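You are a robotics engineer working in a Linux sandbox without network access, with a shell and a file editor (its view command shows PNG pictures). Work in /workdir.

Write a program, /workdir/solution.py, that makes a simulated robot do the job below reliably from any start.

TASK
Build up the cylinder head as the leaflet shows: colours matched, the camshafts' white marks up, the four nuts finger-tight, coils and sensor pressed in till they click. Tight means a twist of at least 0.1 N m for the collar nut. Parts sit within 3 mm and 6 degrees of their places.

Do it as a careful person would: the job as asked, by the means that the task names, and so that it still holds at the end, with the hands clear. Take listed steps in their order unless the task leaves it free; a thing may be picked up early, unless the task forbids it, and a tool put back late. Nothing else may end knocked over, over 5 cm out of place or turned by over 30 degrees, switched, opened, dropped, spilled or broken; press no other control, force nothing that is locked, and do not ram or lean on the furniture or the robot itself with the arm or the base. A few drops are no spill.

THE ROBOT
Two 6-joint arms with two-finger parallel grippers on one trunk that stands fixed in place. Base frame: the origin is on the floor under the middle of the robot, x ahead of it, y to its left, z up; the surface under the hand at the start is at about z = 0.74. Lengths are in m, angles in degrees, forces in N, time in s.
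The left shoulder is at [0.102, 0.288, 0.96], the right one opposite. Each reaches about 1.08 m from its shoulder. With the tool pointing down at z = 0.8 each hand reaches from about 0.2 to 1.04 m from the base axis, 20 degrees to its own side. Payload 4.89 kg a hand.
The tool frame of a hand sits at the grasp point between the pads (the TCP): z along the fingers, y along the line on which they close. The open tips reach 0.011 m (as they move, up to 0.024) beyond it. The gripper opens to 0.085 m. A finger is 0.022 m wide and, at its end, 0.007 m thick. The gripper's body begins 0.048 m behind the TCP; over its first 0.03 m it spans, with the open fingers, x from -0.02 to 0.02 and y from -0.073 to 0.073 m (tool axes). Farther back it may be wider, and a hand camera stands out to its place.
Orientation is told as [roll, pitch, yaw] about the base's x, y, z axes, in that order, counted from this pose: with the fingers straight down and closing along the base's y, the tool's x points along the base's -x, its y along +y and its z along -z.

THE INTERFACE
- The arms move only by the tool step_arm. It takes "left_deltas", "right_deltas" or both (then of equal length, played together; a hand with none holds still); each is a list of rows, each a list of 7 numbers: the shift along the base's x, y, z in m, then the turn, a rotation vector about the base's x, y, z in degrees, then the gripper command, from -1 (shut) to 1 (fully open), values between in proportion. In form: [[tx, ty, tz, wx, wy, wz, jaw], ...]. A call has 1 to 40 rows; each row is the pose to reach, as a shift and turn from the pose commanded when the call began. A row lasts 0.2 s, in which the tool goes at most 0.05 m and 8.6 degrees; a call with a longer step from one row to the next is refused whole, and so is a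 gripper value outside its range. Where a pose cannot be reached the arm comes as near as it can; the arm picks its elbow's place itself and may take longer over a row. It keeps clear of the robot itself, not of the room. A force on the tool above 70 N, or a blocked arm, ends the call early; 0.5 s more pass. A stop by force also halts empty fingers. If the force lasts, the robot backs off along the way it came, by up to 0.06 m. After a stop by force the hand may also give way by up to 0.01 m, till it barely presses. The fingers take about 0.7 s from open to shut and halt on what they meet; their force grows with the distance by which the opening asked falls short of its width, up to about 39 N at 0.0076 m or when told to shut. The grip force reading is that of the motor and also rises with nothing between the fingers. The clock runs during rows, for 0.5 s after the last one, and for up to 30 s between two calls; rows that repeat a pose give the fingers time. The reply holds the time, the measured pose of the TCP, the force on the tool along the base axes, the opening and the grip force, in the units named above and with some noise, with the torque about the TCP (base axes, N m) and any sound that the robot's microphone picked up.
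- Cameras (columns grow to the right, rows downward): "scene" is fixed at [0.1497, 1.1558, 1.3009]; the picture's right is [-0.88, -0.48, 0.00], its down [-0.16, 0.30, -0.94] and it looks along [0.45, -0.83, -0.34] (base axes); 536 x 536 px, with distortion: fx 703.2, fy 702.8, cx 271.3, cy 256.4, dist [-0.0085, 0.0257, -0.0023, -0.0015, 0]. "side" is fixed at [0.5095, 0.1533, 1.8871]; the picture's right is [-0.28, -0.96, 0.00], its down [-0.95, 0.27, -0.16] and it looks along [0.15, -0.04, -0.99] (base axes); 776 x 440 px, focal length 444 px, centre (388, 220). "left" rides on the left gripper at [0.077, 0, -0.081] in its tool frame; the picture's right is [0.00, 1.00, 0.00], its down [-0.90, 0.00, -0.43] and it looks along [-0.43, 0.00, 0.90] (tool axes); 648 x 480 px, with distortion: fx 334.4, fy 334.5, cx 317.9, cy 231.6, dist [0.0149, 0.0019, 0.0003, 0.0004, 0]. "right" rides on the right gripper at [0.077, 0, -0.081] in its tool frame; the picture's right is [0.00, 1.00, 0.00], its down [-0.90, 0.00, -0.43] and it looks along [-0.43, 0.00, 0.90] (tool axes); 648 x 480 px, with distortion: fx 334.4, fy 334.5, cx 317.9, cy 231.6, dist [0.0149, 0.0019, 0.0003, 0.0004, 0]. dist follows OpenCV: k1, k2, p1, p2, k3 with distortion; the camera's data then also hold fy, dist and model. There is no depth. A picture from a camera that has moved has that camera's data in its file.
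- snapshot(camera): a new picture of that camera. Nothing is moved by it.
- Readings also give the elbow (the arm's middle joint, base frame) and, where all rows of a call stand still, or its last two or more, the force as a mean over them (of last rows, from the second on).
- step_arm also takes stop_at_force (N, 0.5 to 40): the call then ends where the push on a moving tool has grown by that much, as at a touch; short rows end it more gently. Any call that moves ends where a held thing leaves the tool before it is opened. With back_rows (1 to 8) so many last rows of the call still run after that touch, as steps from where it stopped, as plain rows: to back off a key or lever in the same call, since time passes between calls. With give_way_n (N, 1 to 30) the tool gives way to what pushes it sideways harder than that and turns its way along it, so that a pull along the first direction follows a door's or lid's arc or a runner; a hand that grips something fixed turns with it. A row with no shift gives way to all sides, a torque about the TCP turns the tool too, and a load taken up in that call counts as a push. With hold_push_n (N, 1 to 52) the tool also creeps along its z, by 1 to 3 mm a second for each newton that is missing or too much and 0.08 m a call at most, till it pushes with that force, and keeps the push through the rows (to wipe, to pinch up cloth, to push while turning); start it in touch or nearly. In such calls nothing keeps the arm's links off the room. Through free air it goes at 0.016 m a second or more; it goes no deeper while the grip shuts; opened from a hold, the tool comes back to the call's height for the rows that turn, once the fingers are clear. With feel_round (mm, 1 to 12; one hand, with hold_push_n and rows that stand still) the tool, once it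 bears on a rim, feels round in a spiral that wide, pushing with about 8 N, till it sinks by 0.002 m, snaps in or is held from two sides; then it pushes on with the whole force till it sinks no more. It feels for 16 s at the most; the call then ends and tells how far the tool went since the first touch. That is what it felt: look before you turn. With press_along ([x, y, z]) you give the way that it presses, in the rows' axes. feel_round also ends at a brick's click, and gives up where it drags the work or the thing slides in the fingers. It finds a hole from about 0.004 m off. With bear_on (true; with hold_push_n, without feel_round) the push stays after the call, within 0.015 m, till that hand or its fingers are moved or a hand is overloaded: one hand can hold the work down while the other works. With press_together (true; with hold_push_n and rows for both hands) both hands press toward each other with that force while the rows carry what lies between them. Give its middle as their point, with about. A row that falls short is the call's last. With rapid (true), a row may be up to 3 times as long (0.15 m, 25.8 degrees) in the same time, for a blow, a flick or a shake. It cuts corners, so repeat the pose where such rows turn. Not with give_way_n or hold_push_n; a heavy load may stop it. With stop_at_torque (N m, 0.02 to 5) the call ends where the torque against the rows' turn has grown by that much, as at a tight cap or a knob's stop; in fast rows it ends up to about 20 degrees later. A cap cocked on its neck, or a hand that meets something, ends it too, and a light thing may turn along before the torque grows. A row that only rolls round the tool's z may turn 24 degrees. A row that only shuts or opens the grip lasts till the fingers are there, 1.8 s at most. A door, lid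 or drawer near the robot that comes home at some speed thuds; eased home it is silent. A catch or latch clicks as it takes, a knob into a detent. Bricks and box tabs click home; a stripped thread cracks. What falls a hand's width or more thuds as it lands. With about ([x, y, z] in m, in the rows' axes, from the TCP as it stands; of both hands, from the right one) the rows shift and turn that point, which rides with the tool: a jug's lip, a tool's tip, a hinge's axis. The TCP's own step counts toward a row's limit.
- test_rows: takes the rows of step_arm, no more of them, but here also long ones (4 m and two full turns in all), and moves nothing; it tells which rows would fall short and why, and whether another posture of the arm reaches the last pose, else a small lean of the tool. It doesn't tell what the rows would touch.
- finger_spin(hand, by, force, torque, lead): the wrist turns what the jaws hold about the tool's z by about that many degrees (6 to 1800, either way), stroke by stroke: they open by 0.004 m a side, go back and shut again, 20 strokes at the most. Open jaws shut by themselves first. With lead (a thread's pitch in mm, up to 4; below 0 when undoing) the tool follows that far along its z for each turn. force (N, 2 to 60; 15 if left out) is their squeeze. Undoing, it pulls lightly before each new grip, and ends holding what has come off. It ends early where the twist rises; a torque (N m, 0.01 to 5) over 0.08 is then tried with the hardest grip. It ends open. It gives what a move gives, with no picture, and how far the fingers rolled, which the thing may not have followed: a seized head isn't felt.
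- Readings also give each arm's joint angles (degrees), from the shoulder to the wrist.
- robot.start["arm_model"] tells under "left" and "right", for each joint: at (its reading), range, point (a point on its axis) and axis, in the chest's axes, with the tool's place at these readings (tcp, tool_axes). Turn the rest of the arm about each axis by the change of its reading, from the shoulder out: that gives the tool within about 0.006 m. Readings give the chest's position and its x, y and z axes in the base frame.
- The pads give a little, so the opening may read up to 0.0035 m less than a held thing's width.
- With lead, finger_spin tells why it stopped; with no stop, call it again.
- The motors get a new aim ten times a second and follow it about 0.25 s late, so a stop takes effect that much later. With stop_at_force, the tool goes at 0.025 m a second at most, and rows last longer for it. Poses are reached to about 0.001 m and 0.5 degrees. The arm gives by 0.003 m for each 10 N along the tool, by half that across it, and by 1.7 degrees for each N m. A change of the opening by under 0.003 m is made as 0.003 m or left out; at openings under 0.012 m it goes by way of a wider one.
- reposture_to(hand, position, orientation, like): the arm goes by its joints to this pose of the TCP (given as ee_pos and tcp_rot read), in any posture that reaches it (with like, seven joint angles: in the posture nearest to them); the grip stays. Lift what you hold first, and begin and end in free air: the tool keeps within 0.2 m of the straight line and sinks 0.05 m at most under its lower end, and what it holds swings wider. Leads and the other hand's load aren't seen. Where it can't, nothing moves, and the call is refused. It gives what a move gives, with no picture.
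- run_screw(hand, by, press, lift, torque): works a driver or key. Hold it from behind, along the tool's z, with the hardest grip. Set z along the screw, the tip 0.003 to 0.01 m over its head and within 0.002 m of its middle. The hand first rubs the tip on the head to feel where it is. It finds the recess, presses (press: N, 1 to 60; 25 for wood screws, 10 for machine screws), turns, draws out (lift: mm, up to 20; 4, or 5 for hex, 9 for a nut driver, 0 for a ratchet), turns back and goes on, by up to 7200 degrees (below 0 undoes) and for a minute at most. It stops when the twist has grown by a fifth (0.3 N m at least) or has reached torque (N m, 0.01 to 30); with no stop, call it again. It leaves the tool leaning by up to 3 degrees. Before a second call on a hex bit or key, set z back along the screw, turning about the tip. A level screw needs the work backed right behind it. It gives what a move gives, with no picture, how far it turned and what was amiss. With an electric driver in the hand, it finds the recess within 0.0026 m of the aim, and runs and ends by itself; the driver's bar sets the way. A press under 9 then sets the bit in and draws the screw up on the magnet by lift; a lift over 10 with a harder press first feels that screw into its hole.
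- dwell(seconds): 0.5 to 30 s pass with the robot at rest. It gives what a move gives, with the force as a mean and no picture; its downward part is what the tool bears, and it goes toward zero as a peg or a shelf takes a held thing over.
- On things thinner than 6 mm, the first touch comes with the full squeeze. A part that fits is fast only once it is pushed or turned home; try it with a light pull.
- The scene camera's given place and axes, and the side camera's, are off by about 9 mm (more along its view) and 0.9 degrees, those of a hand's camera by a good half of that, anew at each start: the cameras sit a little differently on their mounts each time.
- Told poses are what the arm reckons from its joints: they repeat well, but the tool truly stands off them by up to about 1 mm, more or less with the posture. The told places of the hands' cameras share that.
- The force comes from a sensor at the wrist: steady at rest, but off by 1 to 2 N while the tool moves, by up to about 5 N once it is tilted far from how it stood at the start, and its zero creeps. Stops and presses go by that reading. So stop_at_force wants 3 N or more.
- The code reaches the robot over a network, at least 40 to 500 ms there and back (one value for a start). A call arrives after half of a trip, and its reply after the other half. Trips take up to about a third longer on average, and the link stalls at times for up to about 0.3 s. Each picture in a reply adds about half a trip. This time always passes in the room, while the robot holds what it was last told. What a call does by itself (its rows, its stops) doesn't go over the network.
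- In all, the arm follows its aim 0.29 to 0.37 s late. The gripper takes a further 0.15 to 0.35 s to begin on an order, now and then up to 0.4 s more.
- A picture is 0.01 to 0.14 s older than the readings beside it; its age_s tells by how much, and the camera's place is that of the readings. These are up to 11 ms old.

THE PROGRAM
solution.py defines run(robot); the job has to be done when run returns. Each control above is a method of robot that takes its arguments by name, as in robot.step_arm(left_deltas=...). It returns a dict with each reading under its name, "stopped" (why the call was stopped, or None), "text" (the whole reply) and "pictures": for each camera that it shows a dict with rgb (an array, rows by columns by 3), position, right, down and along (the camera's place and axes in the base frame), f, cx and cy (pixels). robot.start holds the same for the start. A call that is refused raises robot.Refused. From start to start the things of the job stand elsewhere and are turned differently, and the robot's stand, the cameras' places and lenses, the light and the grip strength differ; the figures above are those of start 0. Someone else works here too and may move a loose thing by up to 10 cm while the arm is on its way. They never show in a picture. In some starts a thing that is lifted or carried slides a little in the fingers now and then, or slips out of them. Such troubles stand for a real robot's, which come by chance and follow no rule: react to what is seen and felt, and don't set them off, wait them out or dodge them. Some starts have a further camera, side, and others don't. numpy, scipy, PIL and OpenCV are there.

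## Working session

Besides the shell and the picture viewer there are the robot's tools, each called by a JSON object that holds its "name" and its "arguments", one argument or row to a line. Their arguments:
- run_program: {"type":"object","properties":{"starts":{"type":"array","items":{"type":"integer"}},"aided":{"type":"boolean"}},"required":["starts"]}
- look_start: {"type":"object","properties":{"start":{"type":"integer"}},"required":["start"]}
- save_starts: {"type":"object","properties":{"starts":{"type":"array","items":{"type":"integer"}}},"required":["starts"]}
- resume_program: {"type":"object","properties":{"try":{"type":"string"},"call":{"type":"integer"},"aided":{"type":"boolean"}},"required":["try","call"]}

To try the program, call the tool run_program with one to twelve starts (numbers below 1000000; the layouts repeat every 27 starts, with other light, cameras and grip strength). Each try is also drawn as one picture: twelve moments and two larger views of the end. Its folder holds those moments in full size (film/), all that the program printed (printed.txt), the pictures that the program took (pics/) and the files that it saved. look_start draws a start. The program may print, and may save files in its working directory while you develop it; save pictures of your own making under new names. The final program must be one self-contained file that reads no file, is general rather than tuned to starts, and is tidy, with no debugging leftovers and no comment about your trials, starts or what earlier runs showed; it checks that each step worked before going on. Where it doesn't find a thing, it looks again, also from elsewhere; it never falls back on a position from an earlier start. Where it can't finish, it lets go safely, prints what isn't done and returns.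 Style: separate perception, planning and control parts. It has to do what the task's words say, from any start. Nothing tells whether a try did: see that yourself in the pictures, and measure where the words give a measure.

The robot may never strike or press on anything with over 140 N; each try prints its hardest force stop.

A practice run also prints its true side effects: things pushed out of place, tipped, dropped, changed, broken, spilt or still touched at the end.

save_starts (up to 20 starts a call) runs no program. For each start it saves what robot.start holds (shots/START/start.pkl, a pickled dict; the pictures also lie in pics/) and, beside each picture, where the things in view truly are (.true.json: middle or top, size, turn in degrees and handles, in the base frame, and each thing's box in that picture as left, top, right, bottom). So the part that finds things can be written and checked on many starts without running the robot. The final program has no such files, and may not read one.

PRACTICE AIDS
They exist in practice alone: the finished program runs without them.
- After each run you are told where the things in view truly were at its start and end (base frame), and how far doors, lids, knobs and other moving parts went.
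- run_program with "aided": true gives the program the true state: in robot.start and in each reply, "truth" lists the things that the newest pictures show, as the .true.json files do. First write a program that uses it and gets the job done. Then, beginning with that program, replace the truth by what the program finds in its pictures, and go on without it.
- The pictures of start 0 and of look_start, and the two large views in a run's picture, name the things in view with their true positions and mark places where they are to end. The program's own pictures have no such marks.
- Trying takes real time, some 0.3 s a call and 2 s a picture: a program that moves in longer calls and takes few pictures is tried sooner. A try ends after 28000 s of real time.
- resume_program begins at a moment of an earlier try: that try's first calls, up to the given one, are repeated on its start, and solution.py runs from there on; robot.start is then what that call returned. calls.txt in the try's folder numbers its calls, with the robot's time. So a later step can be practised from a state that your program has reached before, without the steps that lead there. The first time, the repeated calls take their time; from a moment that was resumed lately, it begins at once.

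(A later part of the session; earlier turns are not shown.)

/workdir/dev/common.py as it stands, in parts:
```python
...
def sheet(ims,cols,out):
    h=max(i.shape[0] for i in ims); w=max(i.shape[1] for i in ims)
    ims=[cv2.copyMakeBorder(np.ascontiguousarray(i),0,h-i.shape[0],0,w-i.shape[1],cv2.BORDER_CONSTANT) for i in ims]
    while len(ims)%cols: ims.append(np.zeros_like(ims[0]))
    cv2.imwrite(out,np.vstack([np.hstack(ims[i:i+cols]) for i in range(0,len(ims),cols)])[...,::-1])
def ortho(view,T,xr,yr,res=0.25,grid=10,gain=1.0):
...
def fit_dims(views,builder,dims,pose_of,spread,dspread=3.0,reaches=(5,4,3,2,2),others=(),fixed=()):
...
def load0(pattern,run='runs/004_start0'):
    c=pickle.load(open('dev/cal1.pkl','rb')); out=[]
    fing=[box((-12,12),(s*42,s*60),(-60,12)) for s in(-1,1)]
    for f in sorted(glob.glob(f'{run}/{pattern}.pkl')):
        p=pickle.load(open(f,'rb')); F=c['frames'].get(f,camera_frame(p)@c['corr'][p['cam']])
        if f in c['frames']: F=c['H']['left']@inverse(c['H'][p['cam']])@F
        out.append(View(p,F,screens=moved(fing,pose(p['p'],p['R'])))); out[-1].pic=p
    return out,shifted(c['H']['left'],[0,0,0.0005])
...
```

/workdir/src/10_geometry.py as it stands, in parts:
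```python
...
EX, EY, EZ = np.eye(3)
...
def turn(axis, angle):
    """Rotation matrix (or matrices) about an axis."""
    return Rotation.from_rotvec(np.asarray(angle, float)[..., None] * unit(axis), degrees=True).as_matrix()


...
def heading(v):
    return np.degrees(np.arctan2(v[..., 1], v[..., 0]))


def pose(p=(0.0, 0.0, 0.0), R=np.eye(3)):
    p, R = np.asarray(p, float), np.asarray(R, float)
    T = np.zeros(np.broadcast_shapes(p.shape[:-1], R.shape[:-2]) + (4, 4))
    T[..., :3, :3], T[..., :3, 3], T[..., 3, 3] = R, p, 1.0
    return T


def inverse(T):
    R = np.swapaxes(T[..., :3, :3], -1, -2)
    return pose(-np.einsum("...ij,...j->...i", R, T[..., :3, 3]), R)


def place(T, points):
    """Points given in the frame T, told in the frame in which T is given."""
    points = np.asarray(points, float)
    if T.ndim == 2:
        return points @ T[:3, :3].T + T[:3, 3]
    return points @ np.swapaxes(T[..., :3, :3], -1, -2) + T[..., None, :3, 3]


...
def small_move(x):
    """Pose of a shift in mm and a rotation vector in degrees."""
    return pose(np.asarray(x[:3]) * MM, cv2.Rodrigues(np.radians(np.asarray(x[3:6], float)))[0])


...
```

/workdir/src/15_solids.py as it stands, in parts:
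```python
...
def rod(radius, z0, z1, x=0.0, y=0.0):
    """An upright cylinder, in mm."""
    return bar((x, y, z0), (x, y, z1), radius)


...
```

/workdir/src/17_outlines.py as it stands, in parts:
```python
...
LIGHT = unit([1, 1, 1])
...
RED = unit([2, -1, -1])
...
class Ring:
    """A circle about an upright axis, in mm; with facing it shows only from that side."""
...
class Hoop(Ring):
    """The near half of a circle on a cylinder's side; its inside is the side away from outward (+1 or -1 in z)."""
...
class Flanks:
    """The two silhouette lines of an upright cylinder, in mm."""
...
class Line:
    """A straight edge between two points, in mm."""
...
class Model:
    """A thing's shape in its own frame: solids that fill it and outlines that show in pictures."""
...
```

```bash
cd /workdir && cat dev/boot.py dev/harness.py dev/common.py dev/view.py dev/m_parts1.py dev/m_parts2.py
```

```text
class Job:
    def __init__(self, robot):
        self.robot = robot
        self.arms = [Arm(robot, side) for side in ("left", "right")]
        self.table = 0.74
        self.ground = [box((-2000, 2000), (-2000, 2000), (0, 1015))]
        self.active = None

    def obstacles(self, arm):
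        return self.ground + [s for other in self.arms if other is not arm for s in other.solids()]

    def travel(self, arm, target, hold=1):
        way = arm.planner.way(arm.pose, target, arm.body(), self.obstacles(arm))
        if way is None:
            raise Trouble("no way")
        stopped = arm.follow(way, hold=hold)
        if stopped or apart(arm.pose, target)[0] > 4 * MM:
            raise Trouble(f"stopped {stopped} {apart(arm.pose, target)}")

    def park(self, arm):
        out = np.sign(arm.kinematics.shoulder[1])
        self.travel(arm, pose(arm.kinematics.shoulder + [0.36, 0.03 * out, 0.2], turn(EZ, 20 * out) @ TOOL_DOWN), 0)

    def use(self, arm):
        if self.active is not arm and self.active is not None:
            self.park(self.active)
        self.active = arm


def run(robot):
    job = Job(robot)
    fits = [find_head(View(p), 0.806) for c, p in robot.start["pictures"].items()]
    head = max((f for f in fits if f), key=lambda f: f.support).pose
    head[2, 3] = 0.806
    for arm in job.arms: job.park(arm)
    spots = [place(head, np.array([x, y, -DECK_HEIGHT]) * MM) for x, y in ((-280, -80), (-280, 170), (0, 150), (0, -100), (280, -80), (280, 170))]
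    plan = []
    for spot in spots:
        options = [(best_view(arm, spot, (0.42, 0.46, 0.5), job.ground, 5), arm) for arm in job.arms]
        options = [(v[1] + 3 * np.linalg.norm(spot - arm.kinematics.shoulder), arm) for v, arm in options if v]
        plan.append((spot, min(options, key=lambda o: o[0])[1]))
    views = []
    for arm in job.arms:
        for spot, a in plan:
            if a is arm:
                job.use(arm)
                T, c = best_view(arm, spot, (0.42, 0.46, 0.5), job.obstacles(arm), 5)
                log('survey', arm.side, c); job.travel(arm, T); views.append(arm.look())
    fits = [find_head(v, 0.806) for v in views]
    log([None if f is None else (f.pose[:3, 3] * 1000, round(f.quality, 2)) for f in fits])
    head = max((f for f in fits if f), key=lambda f: f.support).pose
    job.ground = moved([box((-2000, 2000), (-2000, 2000), (-500, 55)), box((-2000, 2000), (190, 2000), (-500, 210))], head)
    cal = {}
    for arm in job.arms[::-1]:
        seen = []
        for wrist, slant in ((-150, 15), (-90, 42), (-30, 20), (25, 45), (85, 15), (145, 35)):
            v = best_view(arm, head[:3, 3], (0.21, 0.25, 0.3), job.ground, slant, wrist)
            if v:
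                job.use(arm); log('cal', arm.side, v[1]); job.travel(arm, v[0]); seen.append(arm.look())
        if not seen: continue
        r = calibrate(seen, arm.mount, head)
        if r:
            D = inverse(arm.mount) @ r[0]; log(arm.side, 'mount', D[:3, 3] * 1000, turn_vector(D[:3, :3]), 'head', r[1][:3, 3] * 1000, heading(r[1][:3, 0]))
            cal[arm.side] = (r[0], r[1], white_balance([View(dict(rgb=v.raw, f=v.focal[0], fy=v.focal[1], cx=v.centre[0], cy=v.centre[1], dist=v.dist, position=v.eye, right=EX, down=EY, along=EZ), v.tool @ r[0], screens=v.screens) for v in seen], r[1]))
        else: log(arm.side, 'calibration failed')
    _pk.dump(cal, open('cal.pkl', 'wb'))


# ---- development harness ----
import pickle as _pk, time as _tm, traceback as _tb
np.set_printoptions(precision=2, suppress=True, linewidth=220)
_LOG = open('log.txt', 'w'); _REC = []; _T0 = _tm.time(); _NOW = [0.0, 0]
def log(*a): print(f'[{_NOW[1]:3d} {_NOW[0]:6.1f}]', *a, file=_LOG, flush=True)
class _Robot:
    def __init__(s, r): s._r = r; s.start = r.start; s.Refused = r.Refused; s.truth = r.start.get('truth')
    def __getattr__(s, name):
        f = getattr(s._r, name)
        def call(**kw):
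            rep = f(**kw); _NOW[1] += 1; _NOW[0] = rep.get('time_s', _NOW[0]); s.last = rep; s.truth = rep.get('truth') or s.truth
            if name not in ('snapshot', 'test_rows'):
                h = kw.get('hand') or ('left' if 'left_deltas' in kw else 'right')
                extra = [l for l in rep['text'].split('\n') if not l.startswith(('time_s', 'left_', 'right_', 'chest', 'left joints', 'right joints'))]
                rows = kw.get(h + '_deltas')
                log('    .', name, h[0], len(rows) if rows else '', {k: (np.round(v, 2).tolist()) for k, v in kw.items() if 'deltas' not in k and k != 'hand'} or '', (np.array(rep[h + '_ee_pos']) * 1000).round(1), np.array(rep[h + '_tcp_rot']), 'F', np.array(rep[h + '_force']), 'w', round(rep[h + '_grip_width'] * 1000, 1), rep[h + '_finger_force'], ' | '.join(extra))
            return rep
        return call
_look = Arm.look
def _look2(self):
    v = _look(self); t = self.robot.last['taken']; v.index = len(_REC)
    _REC.append(dict(taken=t, side=self.side, tool=self.pose, opening=self.opening, mount=self.mount, gains=self.gains, call=_NOW[1]))
    _pk.dump(_REC, open('rec.pkl', 'wb')); log('    . look', self.side, v.index)
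    return v
Arm.look = _look2
_run = run
def run(robot):
    try: _run(_Robot(robot))
    except Exception:
        log(_tb.format_exc()); print(_tb.format_exc()[-600:])
    log('real time', round(_tm.time() - _T0), 'cpu', round(_tm.process_time()))
import pickle,glob,sys,os,time,json
exec(''.join(open(f).read() for f in sorted(glob.glob('/workdir/src/*.py'))))
np.set_printoptions(precision=2,suppress=True,linewidth=200)
def sheet(ims,cols,out):
    h=max(i.shape[0] for i in ims); w=max(i.shape[1] for i in ims)
    ims=[cv2.copyMakeBorder(np.ascontiguousarray(i),0,h-i.shape[0],0,w-i.shape[1],cv2.BORDER_CONSTANT) for i in ims]
    while len(ims)%cols: ims.append(np.zeros_like(ims[0]))
    cv2.imwrite(out,np.vstack([np.hstack(ims[i:i+cols]) for i in range(0,len(ims),cols)])[...,::-1])
def ortho(view,T,xr,yr,res=0.25,grid=10,gain=1.0):
    xs=np.arange(xr[0],xr[1]+1e-6,res); ys=np.arange(yr[1],yr[0]-1e-6,-res)
    P=np.stack(list(np.meshgrid(xs,ys))+[np.zeros((len(ys),len(xs)))],-1)*MM
    px=view.project(place(T,P)).astype(np.float32)
    im=np.clip(cv2.remap(view.raw,px,None,cv2.INTER_CUBIC)*gain,0,255).astype(np.uint8)
    if grid:
        o=im.copy()
        for x in np.arange(np.ceil(xr[0]/grid)*grid,xr[1],grid):
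            u=int(round((x-xr[0])/res)); cv2.line(o,(u,0),(u,im.shape[0]),(255,255,0),1); cv2.putText(im,f'{x:.0f}',(u+2,10),0,0.35,(0,255,255))
        for y in np.arange(np.ceil(yr[0]/grid)*grid,yr[1],grid):
            v=int(round((yr[1]-y)/res)); cv2.line(o,(0,v),(im.shape[1],v),(255,255,0),1); cv2.putText(im,f'{y:.0f}',(2,v-2),0,0.35,(0,255,255))
        im=cv2.addWeighted(im,0.7,o,0.3,0)
    return im
def overlay(view,items,sc=3,pad=15,crop=True,others=(),gain=1.0):
    im=cv2.resize(np.clip(view.raw*gain,0,255).astype(np.uint8),None,fx=sc,fy=sc,interpolation=cv2.INTER_CUBIC); allp=[]
    for model,T in items:
        m=Match(view,model,T,2,others); px=view.project(place(T,m.points)); e=m.errors(T); allp.append(px)
        for p,ee,w in zip(px,e,m.weights):
            cv2.circle(im,tuple(np.round(((p+0.5)*sc-0.5)*16).astype(int)),16,(0,255,0) if abs(ee)<0.8 and w>0.3 else (255,0,255),-1,cv2.LINE_AA,4)
    if crop and len(np.vstack(allp)):
        a=np.vstack(allp); lo=np.maximum(a.min(0)-pad,0).astype(int)*sc; hi=(a.max(0)+pad).astype(int)*sc
        im=im[lo[1]:hi[1],lo[0]:hi[0]]
    return im
def fit_dims(views,builder,dims,pose_of,spread,dspread=3.0,reaches=(5,4,3,2,2),others=(),fixed=()):
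    names=[k for k in dims if k not in fixed]; dims=dict(dims); x=np.zeros(len(spread)); n=len(x); tot=np.zeros(len(names))
    for reach in reaches:
        M=builder(**dims); T=pose_of(x); data=[]
        for v in views:
            eye=place(inverse(T),v.eye); P=outline_points(M.outlines,eye)[0]
            m=Match(v,M,T,reach,others)
            if not len(m.points): continue
            idx=np.array([np.argmin(np.linalg.norm(P-q,axis=1)) for q in m.points]); J=[]
            for k in names:
                for eps in(1e-4,-1e-4):
                    Q=outline_points(builder(**{**dims,k:dims[k]+eps}).outlines,eye)[0]
                    if len(Q)==len(P): break
                J.append((Q-P)[idx]/eps if len(Q)==len(P) else 0*P[idx])
            data.append((m,np.array(J)))
        def res(y):
            T=pose_of(y[:n])
            return np.concatenate([dot(m.view.project(place(T,m.points+np.tensordot(y[n:],J,1)))-m.edges,m.normals) for m,J in data])
        y,sd=robust_solve(res,np.concatenate([m.weights for m,J in data]),np.r_[spread,[dspread]*len(names)],np.r_[x,np.zeros(len(names))],0.45*reach)
        x=y[:n]
        for k,dv in zip(names,y[n:]): dims[k]+=dv
    print({k:round(float(v),2) for k,v in dims.items()},'x',x,'px',np.median(np.abs(res(y))).round(2))
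    return dims,pose_of(x)
def load0(pattern,run='runs/004_start0'):
    c=pickle.load(open('dev/cal1.pkl','rb')); out=[]
    fing=[box((-12,12),(s*42,s*60),(-60,12)) for s in(-1,1)]
    for f in sorted(glob.glob(f'{run}/{pattern}.pkl')):
        p=pickle.load(open(f,'rb')); F=c['frames'].get(f,camera_frame(p)@c['corr'][p['cam']])
        if f in c['frames']: F=c['H']['left']@inverse(c['H'][p['cam']])@F
        out.append(View(p,F,screens=moved(fing,pose(p['p'],p['R'])))); out[-1].pic=p
    return out,shifted(c['H']['left'],[0,0,0.0005])
def sweep(views,T,xr,yr,zs):
    o=[]
    for z in zs:
        ims=[]
        for v in views:
            g=cv2.cvtColor(ortho(v,T@pose([0,0,z*MM]),xr,yr,0.5,0),cv2.COLOR_RGB2GRAY).astype(np.float32)
            g=np.log(g+10); m=np.hypot(cv2.Sobel(g,-1,1,0),cv2.Sobel(g,-1,0,1)); ims.append(np.minimum(m,0.8))
        o.append(np.mean(np.mean(ims,0)**3))
    return zs[int(np.argmax(o))],np.array(o)
import sys,pickle,cv2,numpy as np
def load(f):
    if f.endswith('.pkl'): return cv2.cvtColor(pickle.load(open(f,'rb'))['rgb'],cv2.COLOR_RGB2BGR)
    return cv2.imread(f)
def sheet(ims,cols,out):
    h=max(i.shape[0] for i in ims); w=max(i.shape[1] for i in ims)
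    ims=[cv2.copyMakeBorder(i,0,h-i.shape[0],0,w-i.shape[1],cv2.BORDER_CONSTANT) for i in ims]
    while len(ims)%cols: ims.append(np.zeros_like(ims[0]))
    cv2.imwrite(out,np.vstack([np.hstack(ims[i:i+cols]) for i in range(0,len(ims),cols)]))
if __name__=='__main__':
    out,cols,sc=sys.argv[1],int(sys.argv[2]),float(sys.argv[3]); ims=[]
    for a in sys.argv[4:]:
        f,*o=a.split(':'); im=load(f)
        for k in o:
            if k=='r': im=im[::-1,::-1]
            else:
                x0,y0,x1,y1=map(int,k.split(',')); im=im[y0:y1,x0:x1]
        ims.append(cv2.resize(im,None,fx=sc,fy=sc,interpolation=cv2.INTER_CUBIC if sc>1 else cv2.INTER_AREA))
    sheet(ims,cols,out)
exec(open('dev/common.py').read())
pv,H=load0('p_[0-5]'); cv,_=load0('c_*'); bv,_=load0('p_[6-9]'); hv,_=load0('h_*')
lie=lambda p,yaw,pitch=0:pose(p,turn(EZ,yaw)@turn(EY,90-pitch)@turn(EZ,180))
ims=[]
def sensor(rs,z1,z2,R,rn,z3,zo1,zo2,ro,z0,r0):
    return Model([rod(rs,z0+2,z1),rod(r0,z0,z0+2),rod(R,z1,z2),rod(rn,z2,z3)],[Flanks(rs,4,12),Flanks(R,z1+1,z2-1,GREEN,1.9),Ring(R,z1,ANY),Ring(R,z2,ANY),Ring(rn,z3),Ring(r0,z0),Hoop(ro,zo1,-1,RED),Hoop(ro,zo2,1,RED)])
T0=lie([0.667,-0.266,0.752],66)
d,T=fit_dims(pv,sensor,dict(rs=7.5,z1=20,z2=40,R=12,rn=7,z3=45,zo1=14,zo2=16.5,ro=7.7,z0=0,r0=6.5),lambda x:T0@small_move([*x,0]),[5,5,5,10,10],reaches=(7,6,5,4,3,2,2),fixed=('z1',)); print(T[:3,3]*1000,T[:3,2])
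ims+=[overlay(v,[(sensor(**d),T)],4,gain=1.4) for v in pv[:3]]
def coil(z0,rb,z1,r,z2,R,z3,rt,z4):
    return Model([rod(rb,z0,z1),rod(r,z1,z2),rod(R,z2,z3),rod(rt,z3,z4)],[Flanks(rb,3,15,RED),Ring(rb,z0),Hoop(rb,z1,1,RED),Flanks(r,20,70,DARK),Flanks(R,80,92,DARK),Ring(R,z2),Ring(R,z3),Ring(rt,z4)])
T0=lie([0.692,-0.379,0.7495],169.5,3)
d,T=fit_dims(pv,coil,dict(z0=0,rb=9.5,z1=17,r=9.5,z2=76,R=14,z3=94,rt=7.5,z4=100),lambda x:T0@small_move([*x,0]),[5,5,5,10,10],reaches=(9,8,7,6,5,4,3,2,2),fixed=('z0',)); print(T[:3,3]*1000,T[:3,2])
ims+=[overlay(v,[(coil(**d),T)],2,gain=1.4) for v in pv[1:4]]
def cam(rb,zb,ws,xs,rj,c0,c1,rc,ze,s0,s1,rs,wm):
    return Model([rod(rb,-zb,zb),rod(rj,ze,s0),rod(rc,c0,c1),rod(rc,-c1,-c0),rod(rs-3,s0,s1)]+[rod(11,z-6,z+6) for z in(-62,-28,28,62)],
      [Flanks(rb,-13,13,RED),Hoop(rb,-zb,-1,RED),Hoop(rb,zb,1,RED),Line((xs,-ws,-14),(xs,-ws,14),EY,RED,1.9),Line((xs,ws,-14),(xs,ws,14),-EY,RED,1.9),
       Flanks(rj,82,98),Flanks(rj,-98,-82),Hoop(rc,c0,1),Hoop(rc,c1,1),Hoop(rc,-c0,1),Hoop(rc,-c1,1),Ring(rj,ze),
       Line((rs,-wm,s0),(rs,wm,s0),-EZ,LIGHT,0.9),Line((rs,-wm,s1),(rs,wm,s1),EZ,LIGHT,0.9),Line((rs,-wm,s0),(rs,-wm,s1),-EY,LIGHT,1.3),Line((rs,wm,s0),(rs,wm,s1),EY,LIGHT,1.3)])
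T0=lie([0.783,0.314,0.773],-89)
d,T=fit_dims(cv,cam,dict(rb=9,zb=15,ws=2.5,xs=9.2,rj=8.5,c0=75,c1=79,rc=11.5,ze=-102,s0=106,s1=112,rs=25,wm=2),lambda x:T0@small_move(x),[5,5,5,10,10,10],reaches=(4,3,2,2)); print(T[:3,3]*1000,T[:3,2],T[:3,0])
sheet(ims,3,'pics/a.png')
ims=[overlay(v,[(cam(**d),T)],2) for v in cv[:1]]
def tap(R,rd,zd): return Model([rod(R,-24,0)],[Ring(R,0,LIGHT),Ring(rd,zd,RED),Flanks(R,-22,-2)])
def tapb(R,rd,zd): return Model([rod(R,-24,0)],[Ring(R,0,LIGHT),Ring(rd,zd,BLUE),Flanks(R,-22,-2)])
hl=[v for v in hv if v.pic['cam']=='left']; hr=[v for v in hv if v.pic['cam']=='right']
for p,m,dd in(([0.651,0.185,0.764],tap,dict(R=12.5,rd=7.5,zd=0)),([0.661,0.016,0.764],tap,dict(R=12.5,rd=7.5,zd=0)),([0.635,-0.077,0.764],tapb,dict(R=14,rd=8.5,zd=0))):
    d,T=fit_dims(hl,m,dd,lambda x:pose(np.array(p)+x*MM),[5,5,5],others=moved([box((-107,107),(-82,82),(-66,0))],H))
def bridge(hx,hy,rh,yh): return Model([box((-hx,hx),(-hy,hy),(-20,0))],rectangle((-hx,hx),(-hy,hy),0,ANY,2.9)+[Ring(rh,0,DARK,0,y,12) for y in(-yh,yh)])
d,T=fit_dims(bv,bridge,dict(hx=10,hy=73,rh=4.5,yh=60),lambda x:pose(np.array([0.79,-0.2,0.76])+x[:3]*MM,turn(EZ,-98+x[3])),[5,5,5,3])
def hexo(r,z): 
    P=[(r/np.cos(np.pi/6)*np.cos(a),r/np.cos(np.pi/6)*np.sin(a),z) for a in np.radians(np.arange(7)*60+30)]
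    return [Line(a,b,np.add(a,b)*[1,1,0],ANY,1.6) for a,b in zip(P,P[1:])]
def nut(rf,rh,R,zc): return Model([rod(rf,zc,0),rod(R,-14,zc)],hexo(rf,0)+[Ring(rh,0,DARK,count=12),Ring(R,zc,YELLOW)])
for y0 in(0,30):
  d,T=fit_dims(pv,nut,dict(rf=6.5,rh=3.5,R=8.5,zc=-12),lambda x:pose(np.array([0.636,-0.193,0.754])+x[:3]*MM,turn(EZ,-139+y0+x[3])),[5,5,5,10],reaches=(3,3,2,2))
  ims+=[overlay(v,[(nut(**d),T)],6) for v in pv[:1]]
ims.append(ortho(bv[1],pose([0.79,-0.29,0.78]),(-90,90),(-50,50),0.4)); ims.append(ortho(bv[2],pose([0.79,-0.29,0.78]),(-90,90),(-50,50),0.4))
cv2.imwrite('pics/b.png',np.hstack([np.pad(i,((0,260-min(260,len(i))),(0,0),(0,0)))[:260] for i in ims[1:]])[...,::-1])
print(sweep(bv,pose([0.79,-0.29,0.74]),(-70,70),(-30,30),np.arange(20,60,1.))[0])
exec(open('dev/common.py').read())
gv,H=load0('g_*'); bv,_=load0('p_[6-9]'); hv,_=load0('h_*'); cv,_=load0('c_*')
ims=[]
for i,ax in((0,'x'),(1,'y'),(2,'y')):
    T=pose(*gv[i].pic['other']); R=np.array([EX,-EZ,EY]).T if ax=='x' else np.array([EY,-EZ,-EX]).T
    ims.append(ortho(gv[i],T@pose(R=R),(-70,110) if ax=='x' else (-80,80),(-30,150),0.33,gain=1.6))
sheet(ims,3,'pics/a.png')
def block(hx,hy,x1,x2,x3,r1,r3): return Model([box((-hx,hx),(-hy,hy),(-32,0))],rectangle((-hx,hx),(-hy,hy),0,ANY,2.9)+[Ring(r1,0,DARK,x1),Ring(r1,0,DARK,x2),Ring(r3,0,DARK,x3)])
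d,T=fit_dims(bv,block,dict(hx=87,hy=28,x1=-62,x2=0,x3=62,r1=11,r3=8),lambda x:pose(np.array([0.802,-0.294,0.772])+x[:3]*MM,turn(EZ,x[3])),[5,5,5,3],reaches=(7,6,5,4,3,2,2))
ims=[overlay(bv[1],[(block(**d),T)],1)]
def cr(x0,x1,y): return Model([],rectangle((x0,x1),(-y,y),0)+rectangle((-x1,-x0),(-y,y),0))
d,T=fit_dims(cv,cr,dict(x0=80,x1=100,y=72),lambda x:pose(np.array([0.8195,0.3145,0.7725])+x[:3]*MM,turn(EZ,-89+x[3])),[5,5,5,3])
ims.append(ortho(cv[0],T@pose([0,0,-0.024]),(-110,110),(-80,80),0.5))
for v in (hv[1],hv[13+11]):
    ims.append(ortho(v,H@pose([0.09,-0.06,0],turn(EZ,heading(place(inverse(H),v.eye)-np.array([0.09,-0.06,0]))+90)@turn(EX,90)),(-20,20),(10,75),0.2,5))
lv=View(pickle.load(open('runs/003_start0/leaf0.pkl','rb'))); lv.frame=lv.told@pickle.load(open('dev/cal1.pkl','rb'))['corr']['left']
flip=lambda u,v:np.array([647.25-u/2,479.25-v/2])
a,b=lv.on_level(flip(286,665),0.74),lv.on_level(flip(1075,887),0.74); print(a*1000,b*1000,np.linalg.norm(a-b))
e=unit(b-a); r=lv.rays(flip(1247,180)); c=lv.eye+r*((b-lv.eye)@e)/(r@e); print(c*1000,np.linalg.norm(c-b),angle_between(c-b,EZ))
cv2.imwrite('pics/b.png',np.hstack([np.pad(i,((0,340-min(340,len(i))),(0,0),(0,0)))[:340] for i in ims])[...,::-1])
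```

```bash
cd /workdir && ls runs; for d in runs/006_*; do echo $d; grep -v '    \. ' $d/log.txt | grep -v 'survey\|\] cal' ; done; ls runs/006_start1 runs/006_start1/pics | head -70; ls pics
```

```text
003_start0
004_start0
005_start0
005_start10
006_start1
006_start13
006_start14
006_start15
006_start16
006_start17
006_start2
006_start25
006_start3
006_start4
006_start7
006_start8
runs/006_start1
[ 15   28.6] [(array([718.22,  22.72, 805.69]), np.float64(0.79)), None, (array([717.48,  24.6 , 807.51]), np.float64(0.94)), (array([717.61,  24.8 , 806.13]), np.float64(0.93)), (array([711.79,  26.35, 805.87]), np.float64(0.8)), None]
[ 28   58.3] right mount [-1.33  1.13  0.43] [-0.11 -0.08  0.36] head [714.85  25.16 805.71] -90.1119251136801
[ 42   90.9] left mount [ 2.15 -3.74  0.45] [-0.36 -0.04  0.35] head [714.9   25.05 805.77] -89.95679402098331
[ 42   90.9] real time 56 cpu 3
runs/006_start13
[ 15   30.9] [None, None, (array([713.53,  22.88, 812.74]), np.float64(0.93)), (array([714.01,  23.9 , 812.81]), np.float64(0.91)), (array([711.33,  27.55, 797.12]), np.float64(0.84)), None]
[ 28   62.3] right mount [-1.82  3.14 -7.82] [-0.09 -0.12  0.21] head [714.87  25.   805.67] -89.98584749487223
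[ 42   96.5] left mount [-0.84 -2.05  7.62] [-0.38  0.15  0.15] head [715.07  24.68 805.59] -89.94487990094845
[ 42   96.5] real time 56 cpu 3
runs/006_start14
[ 15   34.9] [None, None, (array([819.17,  19.33, 804.29]), np.float64(0.87)), (array([818.23,  19.46, 804.65]), np.float64(0.96)), (array([820.39,  18.48, 811.39]), np.float64(0.74)), None]
[ 28   68.3] right mount [ 2.92 -4.04  7.44] [0.53 0.7  0.01] head [814.93  24.8  805.52] -89.8274676350087
[ 42  104.3] left mount [-2.31  0.1  -1.37] [-1.05  0.1  -0.07] head [814.93  24.66 805.37] -89.93602240843526
[ 42  104.3] real time 62 cpu 3
runs/006_start15
[ 15   37.1] [(array([816.16,  31.43, 814.4 ]), np.float64(0.8)), None, (array([807.48,  22.57, 816.43]), np.float64(0.93)), (array([808.76,  20.71, 816.75]), np.float64(0.97)), (array([813.97,  28.02, 793.96]), np.float64(0.82)), None]
[ 28   71.7] right mount [-5.41  2.74 -8.31] [-0.1   0.46 -0.18] head [814.87  24.84 805.94] -89.86630682833886
[ 42  111.7] left mount [-6.69 -5.75  9.58] [-0.47 -0.14 -0.04] head [814.58  24.99 806.53] -89.98624361366151
[ 42  111.7] real time 63 cpu 3
runs/006_start16
[ 15   29.0] [None, None, (array([712.66,  38.58, 811.12]), np.float64(0.88)), (array([713.8 ,  36.95, 812.97]), np.float64(0.92)), (array([718.6 ,  23.58, 808.12]), np.float64(0.83)), None]
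[ 28   57.9] right mount [-1.35 -0.64  2.86] [ 0.19  0.49 -0.25] head [715.34  24.49 806.6 ] -89.99404642985982
[ 42   90.0] left mount [3.93 8.3  8.91] [-0.28  0.04 -0.4 ] head [715.14  25.55 805.47] -89.87237475538072
[ 42   90.0] real time 56 cpu 3
runs/006_start17
[ 15   28.3] [None, None, None, (array([ 470.07, -223.73,  797.  ]), np.float64(0.9)), None, None]
[ 28   57.0] right mount [ -2.69  -1.12 -10.58] [0.24 0.29 0.16] head [ 464.74 -225.09  806.18] -90.01668513057943
[ 42   92.0] left mount [ -3.51   5.23 -17.42] [-0.1  -0.   -0.32] head [ 464.7  -225.23  806.14] -89.9097466412755
[ 42   92.0] real time 57 cpu 3
runs/006_start2
[ 15   29.2] [None, None, (array([758.49, -25.58, 804.06]), np.float64(0.96)), (array([758.  , -24.23, 805.02]), np.float64(0.98)), None, None]
[ 27   51.4] right mount [-5.54 -4.4  -2.53] [0.01 0.1  0.02] head [764.96 -24.06 806.63] -89.63994501649519
[ 41   83.8] left mount [2.23 0.88 0.45] [ 0.04  0.15 -0.04] head [765.24 -24.81 805.85] -89.85733899447268
[ 41   83.8] real time 53 cpu 3
runs/006_start25
[ 16   32.4] [(array([811.59, -28.85, 809.48]), np.float64(0.86)), None, (array([811.03, -20.74, 825.68]), np.float64(0.96)), (array([816.02, -22.56, 825.32]), np.float64(0.95)), None, None]
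[ 28   53.0] right mount [-0.45 -1.74 19.42] [ 0.14  0.6  -0.39] head [814.83 -24.45 806.21] -90.04293846518551
[ 42   84.8] left mount [3.39 0.98 4.88] [-0.45 -0.07  0.34] head [815.19 -25.27 806.38] -90.1952515181479
[ 42   84.8] real time 53 cpu 3
runs/006_start3
[ 16   38.5] [None, None, None, (array([ 773.08, -131.24,  807.4 ]), np.float64(0.95)), None, None]
[ 29   72.1] right mount [-5.98 -2.16 -1.72] [-0.19 -0.78  0.39] head [ 764.97 -125.98  806.26] -89.90552604823789
[ 43  108.1] left mount [ 4.68 -2.12  5.06] [0.45 0.22 0.24] head [ 765.02 -125.29  805.49] -90.00092090232769
[ 43  108.1] real time 65 cpu 3
runs/006_start4
[ 15   31.3] [None, None, (array([816.98, -75.5 , 810.82]), np.float64(0.96)), (array([817.49, -75.39, 810.88]), np.float64(0.96)), None, None]
[ 28   61.2] right mount [-2.11  0.31  4.64] [-0.22  0.12 -0.03] head [815.01 -75.3  806.38] -90.13136793409838
[ 42   93.8] left mount [-0.12 -1.65 14.08] [-0.1   0.25  0.01] head [815.34 -74.95 806.57] -89.7067787379288
[ 42   93.8] real time 57 cpu 3
runs/006_start7
[ 15   33.9] [(array([765.66, -76.49, 803.81]), np.float64(0.69)), None, None, (array([760.49, -80.54, 796.93]), np.float64(0.96)), None, None]
[ 28   65.3] right mount [ 0.83 -3.21 -9.42] [0.28 0.15 0.08] head [765.29 -75.29 806.02] -90.10355540377839
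[ 42   99.4] left mount [ 1.16 -1.87  0.6 ] [-0.32 -0.    0.38] head [764.82 -74.87 804.21] -90.05883914013508
[ 42   99.4] real time 60 cpu 3
runs/006_start8
[ 15   33.0] [(array([758.87, -20.03, 808.01]), np.float64(0.84)), None, (array([757.77, -19.06, 800.31]), np.float64(0.94)), (array([757.57, -17.53, 801.15]), np.float64(0.96)), None, None]
[ 28   69.7] right mount [ 6.33  2.85 -3.91] [-0.51  0.35  0.33] head [764.84 -24.71 806.1 ] -89.93114816661395
[ 42  107.7] left mount [-6.6   2.31  2.78] [-0.33  0.14  0.04] head [764.75 -25.   805.84] -90.10563735967726
[ 42  107.7] real time 64 cpu 3
runs/006_start1:
cal.pkl
calls.txt
film
film.png
log.txt
pics
printed.txt
rec.pkl
solution.py

runs/006_start1/pics:
000_left.json
000_left.png
000_right.json
000_right.png
000_scene.json
000_scene.png
000_side.json
000_side.png
005_left.json
005_left.png
008_left.json
008_left.png
010_left.json
010_left.png
013_left.json
013_left.png
017_right.json
017_right.png
019_right.json
019_right.png
023_right.json
023_right.png
026_right.json
026_right.png
028_right.json
028_right.png
031_right.json
031_right.png
033_right.json
033_right.png
036_right.json
036_right.png
042_left.json
042_left.png
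045_left.json
045_left.png
047_left.json
047_left.png
050_left.json
050_left.png
052_left.json
052_left.png
055_left.json
055_left.png
a.png
b.png
m1.png
m2.png
m3.png
m4.png
```

View /workdir/start0/pics/000_side.png

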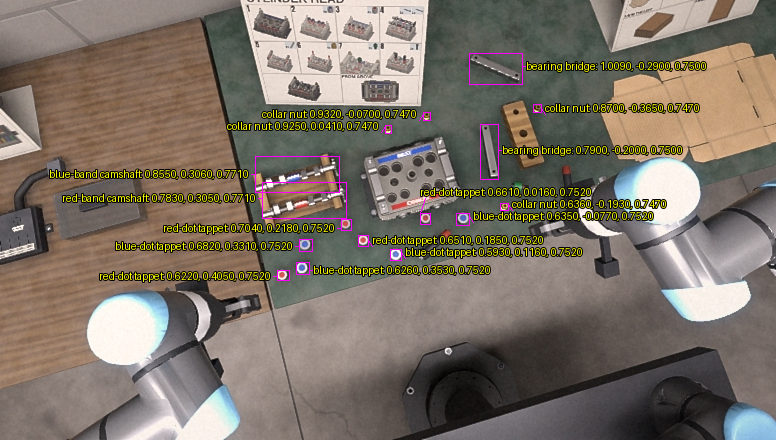

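```bash
cd /workdir && f=$(ls runs/006_start1/pics/*.png | grep -v '/000_' | head -6) && python3 dev/view.py pics/a.png 3 1 $f && cat runs/006_start1/pics/005_left.json | head -40; cat shots/1/pics/000_side.true.json | head -c 1200
```

```text
{"position": [0.6049, 0.2985, 1.158], "right": [0.001, 1.0, 0.0029], "down": [0.9806, -0.0015, 0.1959], "along": [0.1959, 0.0026, -0.9806], "f": 334.4, "cx": 317.9, "cy": 231.6, "fy": 334.5, "dist": [0.0149, 0.0019, 0.0003, 0.0004, 0], "model": "radial", "age_s": 0.035}{"time_s": 0.0, "things": [{"name": "red-dot tappet", "centre": [0.542, 0.276, 0.752], "size": [0.025, 0.025, 0.024], "yaw": -25.0, "tilt": 0, "foot_top_z": [0.74, 0.764], "box": [291, 263, 302, 272]}, {"name": "red-dot tappet", "centre": [0.61, 0.111, 0.752], "size": [0.025, 0.025, 0.024], "yaw": -70.0, "tilt": 0, "foot_top_z": [0.74, 0.764], "box": [352, 239, 362, 248]}, {"name": "red-dot tappet", "centre": [0.584, 0.052, 0.752], "size": [0.025, 0.025, 0.024], "yaw": -17.0, "tilt": 0, "foot_top_z": [0.74, 0.764], "box": [373, 248, 382, 258]}, {"name": "red-dot tappet", "centre": [0.536, -0.08, 0.752], "size": [0.025, 0.025, 0.024], "yaw": -82.0, "tilt": 0, "foot_top_z": [0.74, 0.764], "box": [421, 266, 431, 276]}, {"name": "red-band camshaft", "centre": [0.857, 0.05, 0.759], "size": [0.218, 0.053, 0.053], "yaw": -83.0, "tilt": 19, "foot_top_z": [0.717, 0.801], "box": [341, 142, 418, 165]}, {"name": "blue-dot tappet", "centre": [0.649, 0.198, 0.752], "size": [0.028, 0.028, 0.024], "yaw": 85.0, "tilt": 0, "foot_top_z": [0.74, 0.764], "box": [320, 224, 332, 235]}, {"name": "blue-dot tappet", "centre": [0.546, 0.175, 0.752], "size": [0.028, 0.028, 0.024], "yaw": 150.0, "tilt": 0, "fo
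```

View /workdir/pics/a.png

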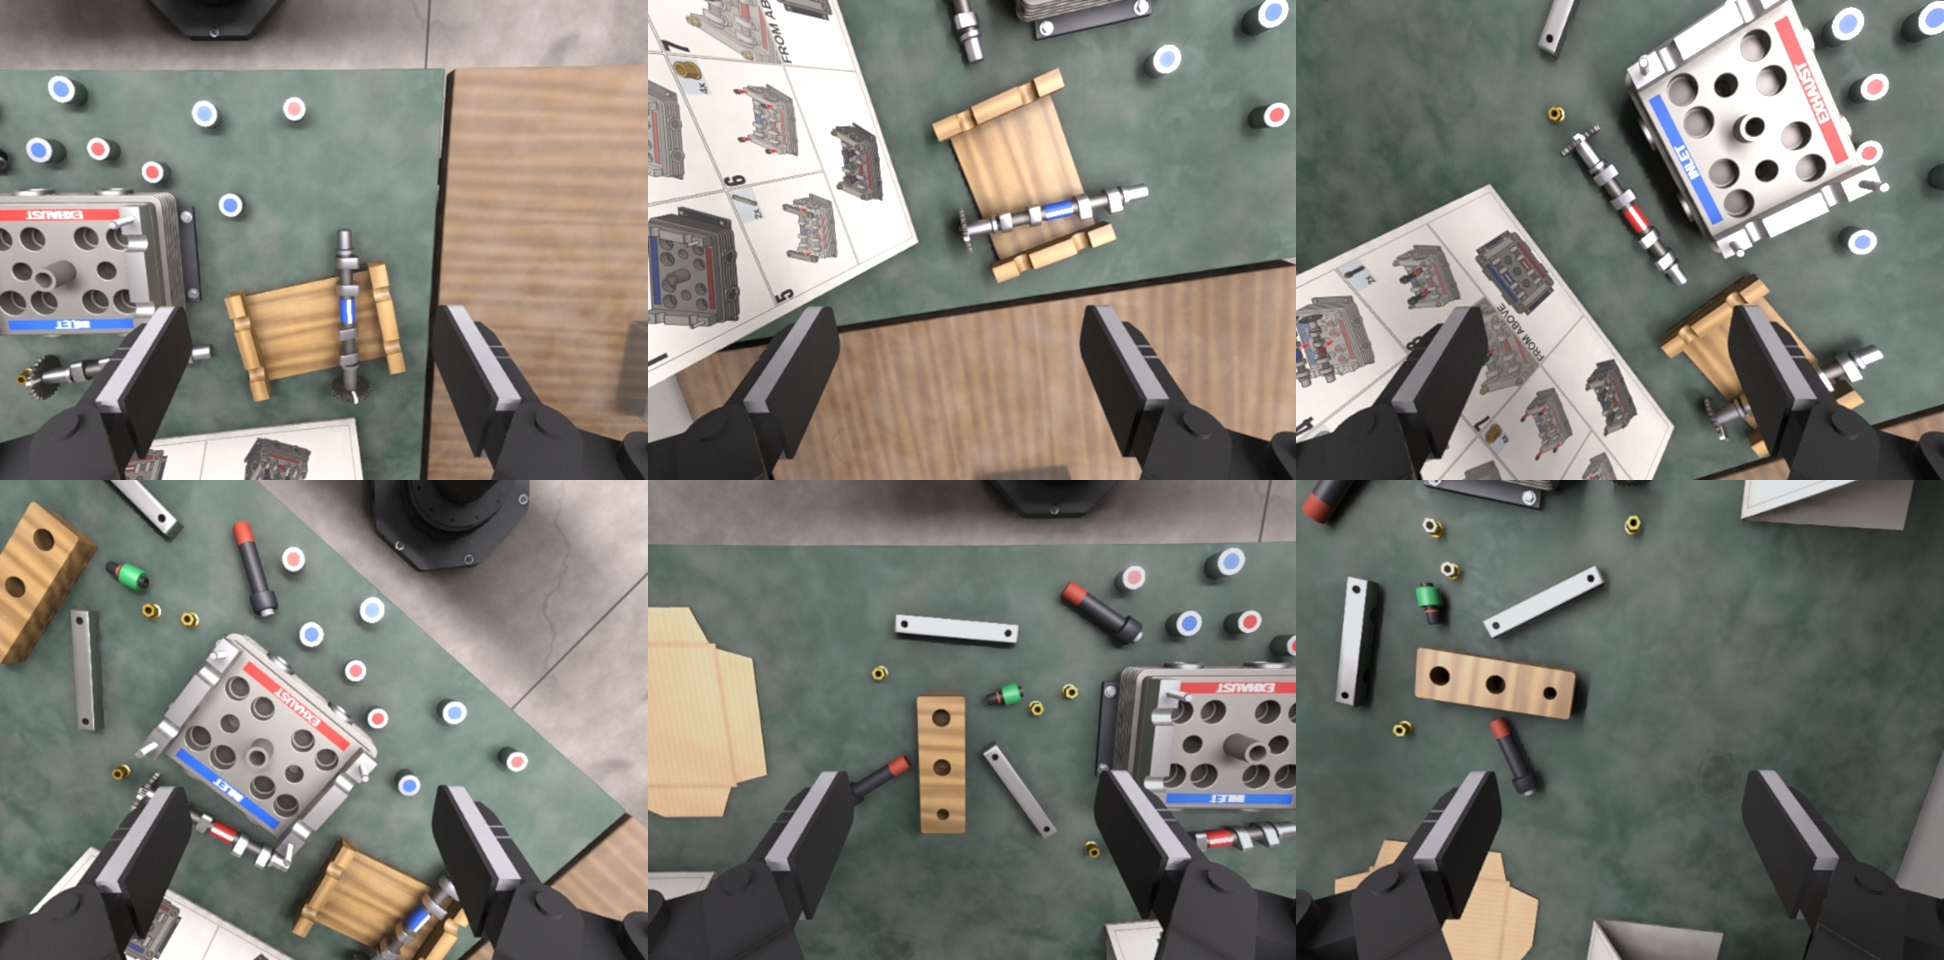

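```bash
cd /workdir && ls runs/004_start0 runs/003_start0 | tr '\n' ' '; python3 dev/view.py pics/a.png 3 1 $(ls runs/004_start0/c_*.pkl | head -6)
```

```text
runs/003_start0: block0.pkl calls.txt cam0.pkl cam1.pkl cam2.pkl coil0.pkl film film.png head0.pkl head1.pkl head2.pkl head3.pkl leaf0.pkl pics printed.txt scene0.pkl solution.py  runs/004_start0: c_0.pkl c_1.pkl c_2.pkl c_3.pkl c_4.pkl c_5.pkl calls.txt f_0.pkl f_1.pkl f_2.pkl f_3.pkl f_4.pkl film film.png g_0.pkl g_1.pkl g_2.pkl g_3.pkl g_4.pkl h_left_0.pkl h_left_1.pkl h_left_10.pkl h_left_11.pkl h_left_12.pkl h_left_13.pkl h_left_3.pkl h_left_4.pkl h_left_5.pkl h_left_6.pkl h_left_7.pkl h_left_8.pkl h_left_9.pkl h_right_0.pkl h_right_1.pkl h_right_10.pkl h_right_11.pkl h_right_12.pkl h_right_13.pkl h_right_3.pkl h_right_4.pkl h_right_5.pkl h_right_6.pkl h_right_7.pkl h_right_8.pkl h_right_9.pkl p_0.pkl p_1.pkl p_2.pkl p_3.pkl p_4.pkl p_5.pkl p_6.pkl p_7.pkl p_8.pkl p_9.pkl pics printed.txt solution.py 
```

View /workdir/pics/a.png

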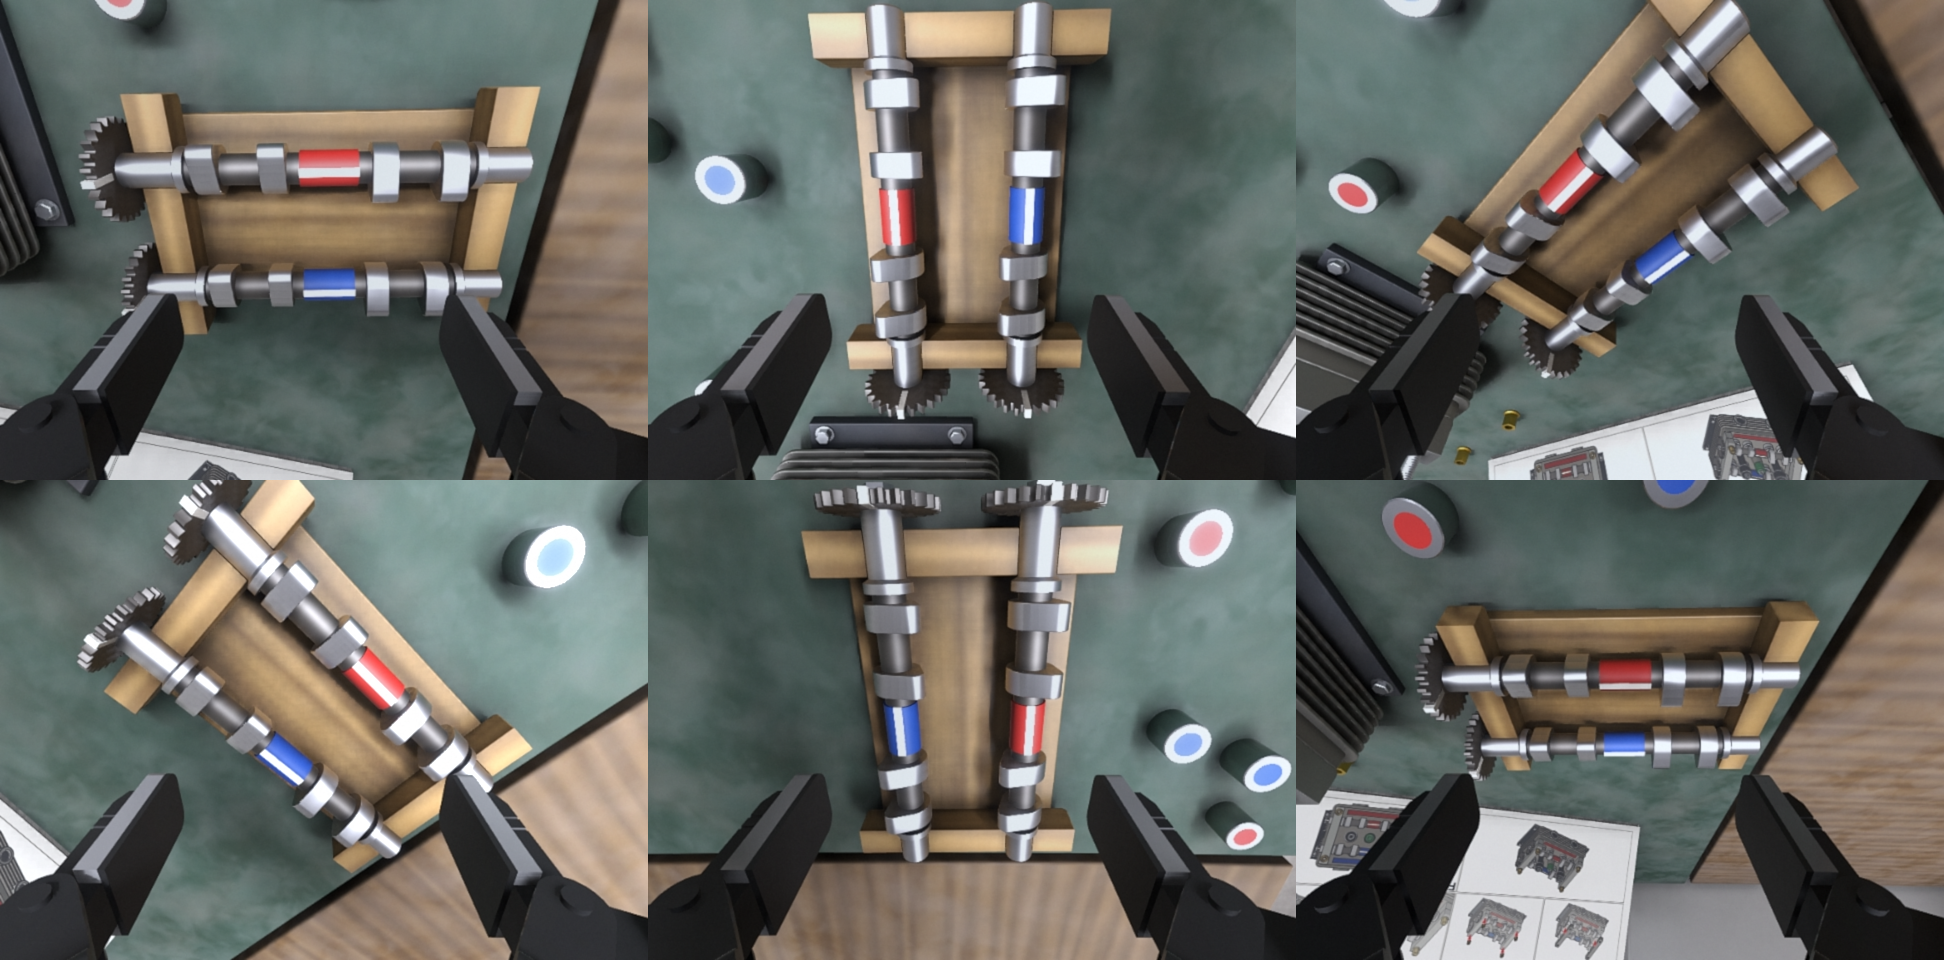

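```bash
cd /workdir && cat > dev/m_cam.py <<'E'
exec(open('dev/common.py').read())
cv,H=load0('c_*')
lie=lambda p,yaw,pitch=0:pose(p,turn(EZ,yaw)@turn(EY,90-pitch)@turn(EZ,180))
def cam(rj,rd):
    return Model([rod(9.2,-15.2,15.2),rod(rd,-75,75),rod(rj,79,106),rod(rj,-100.5,-79),rod(11.5,75,79),rod(11.5,-79,-75),rod(23,106.3,112.4)]+[rod(11,z-6,z+6) for z in(-62,-28,28,62)],
      [Flanks(9.2,-13,13,RED),Hoop(9.2,-15.2,-1,RED),Hoop(9.2,15.2,1,RED),Line((9.6,-2.6,-14),(9.6,-2.6,14),EY,RED,1.9),Line((9.6,2.6,-14),(9.6,2.6,14),-EY,RED,1.9),
       Flanks(rj,82,98),Flanks(rj,-98,-82),Flanks(rd,36,54),Flanks(rd,-54,-36),Ring(rj,-100.5),
       Line((27.3,-2,106.3),(27.3,-2,112.4),-EY,LIGHT,1.3),Line((27.3,2,106.3),(27.3,2,112.4),EY,LIGHT,1.3)])
T0=lie([0.783,0.314,0.773],-89)
d,T=fit_dims(cv,cam,dict(rj=9,rd=8),lambda x:T0@small_move(x),[5,5,5,10,10,10],reaches=(4,3,2,2)); print(T[:3,3]*1000,T[:3,2],T[:3,0])
ims=[]
for v in (cv[1],cv[4],cv[0],cv[5]):
    e=place(inverse(T),v.eye); a=heading(e); print(e*1000,a)
    ims.append(ortho(v,T@pose(R=turn(EZ,a)@np.array([EZ,-EY,EX]).T),(-110,125),(-32,32),0.25,10))
sheet(ims,2,'pics/a.png')
E
python3 dev/m_cam.py
```

```text
{'rj': 9.45, 'rd': 8.34} x [-0.54 -0.77  0.14 -0.11  0.06  0.27] px 0.3
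[783.77 313.88 772.46] [ 0.02 -1.    0.  ] [-0.  0.  1.]
[184.83 -39.97 -37.74] -12.203029760587704
[173.94 -33.06  87.46] -10.761118829374173
[174.18  41.53   4.54] 13.410681536968823
[149.81 139.53   4.28] 42.9652185668089
```

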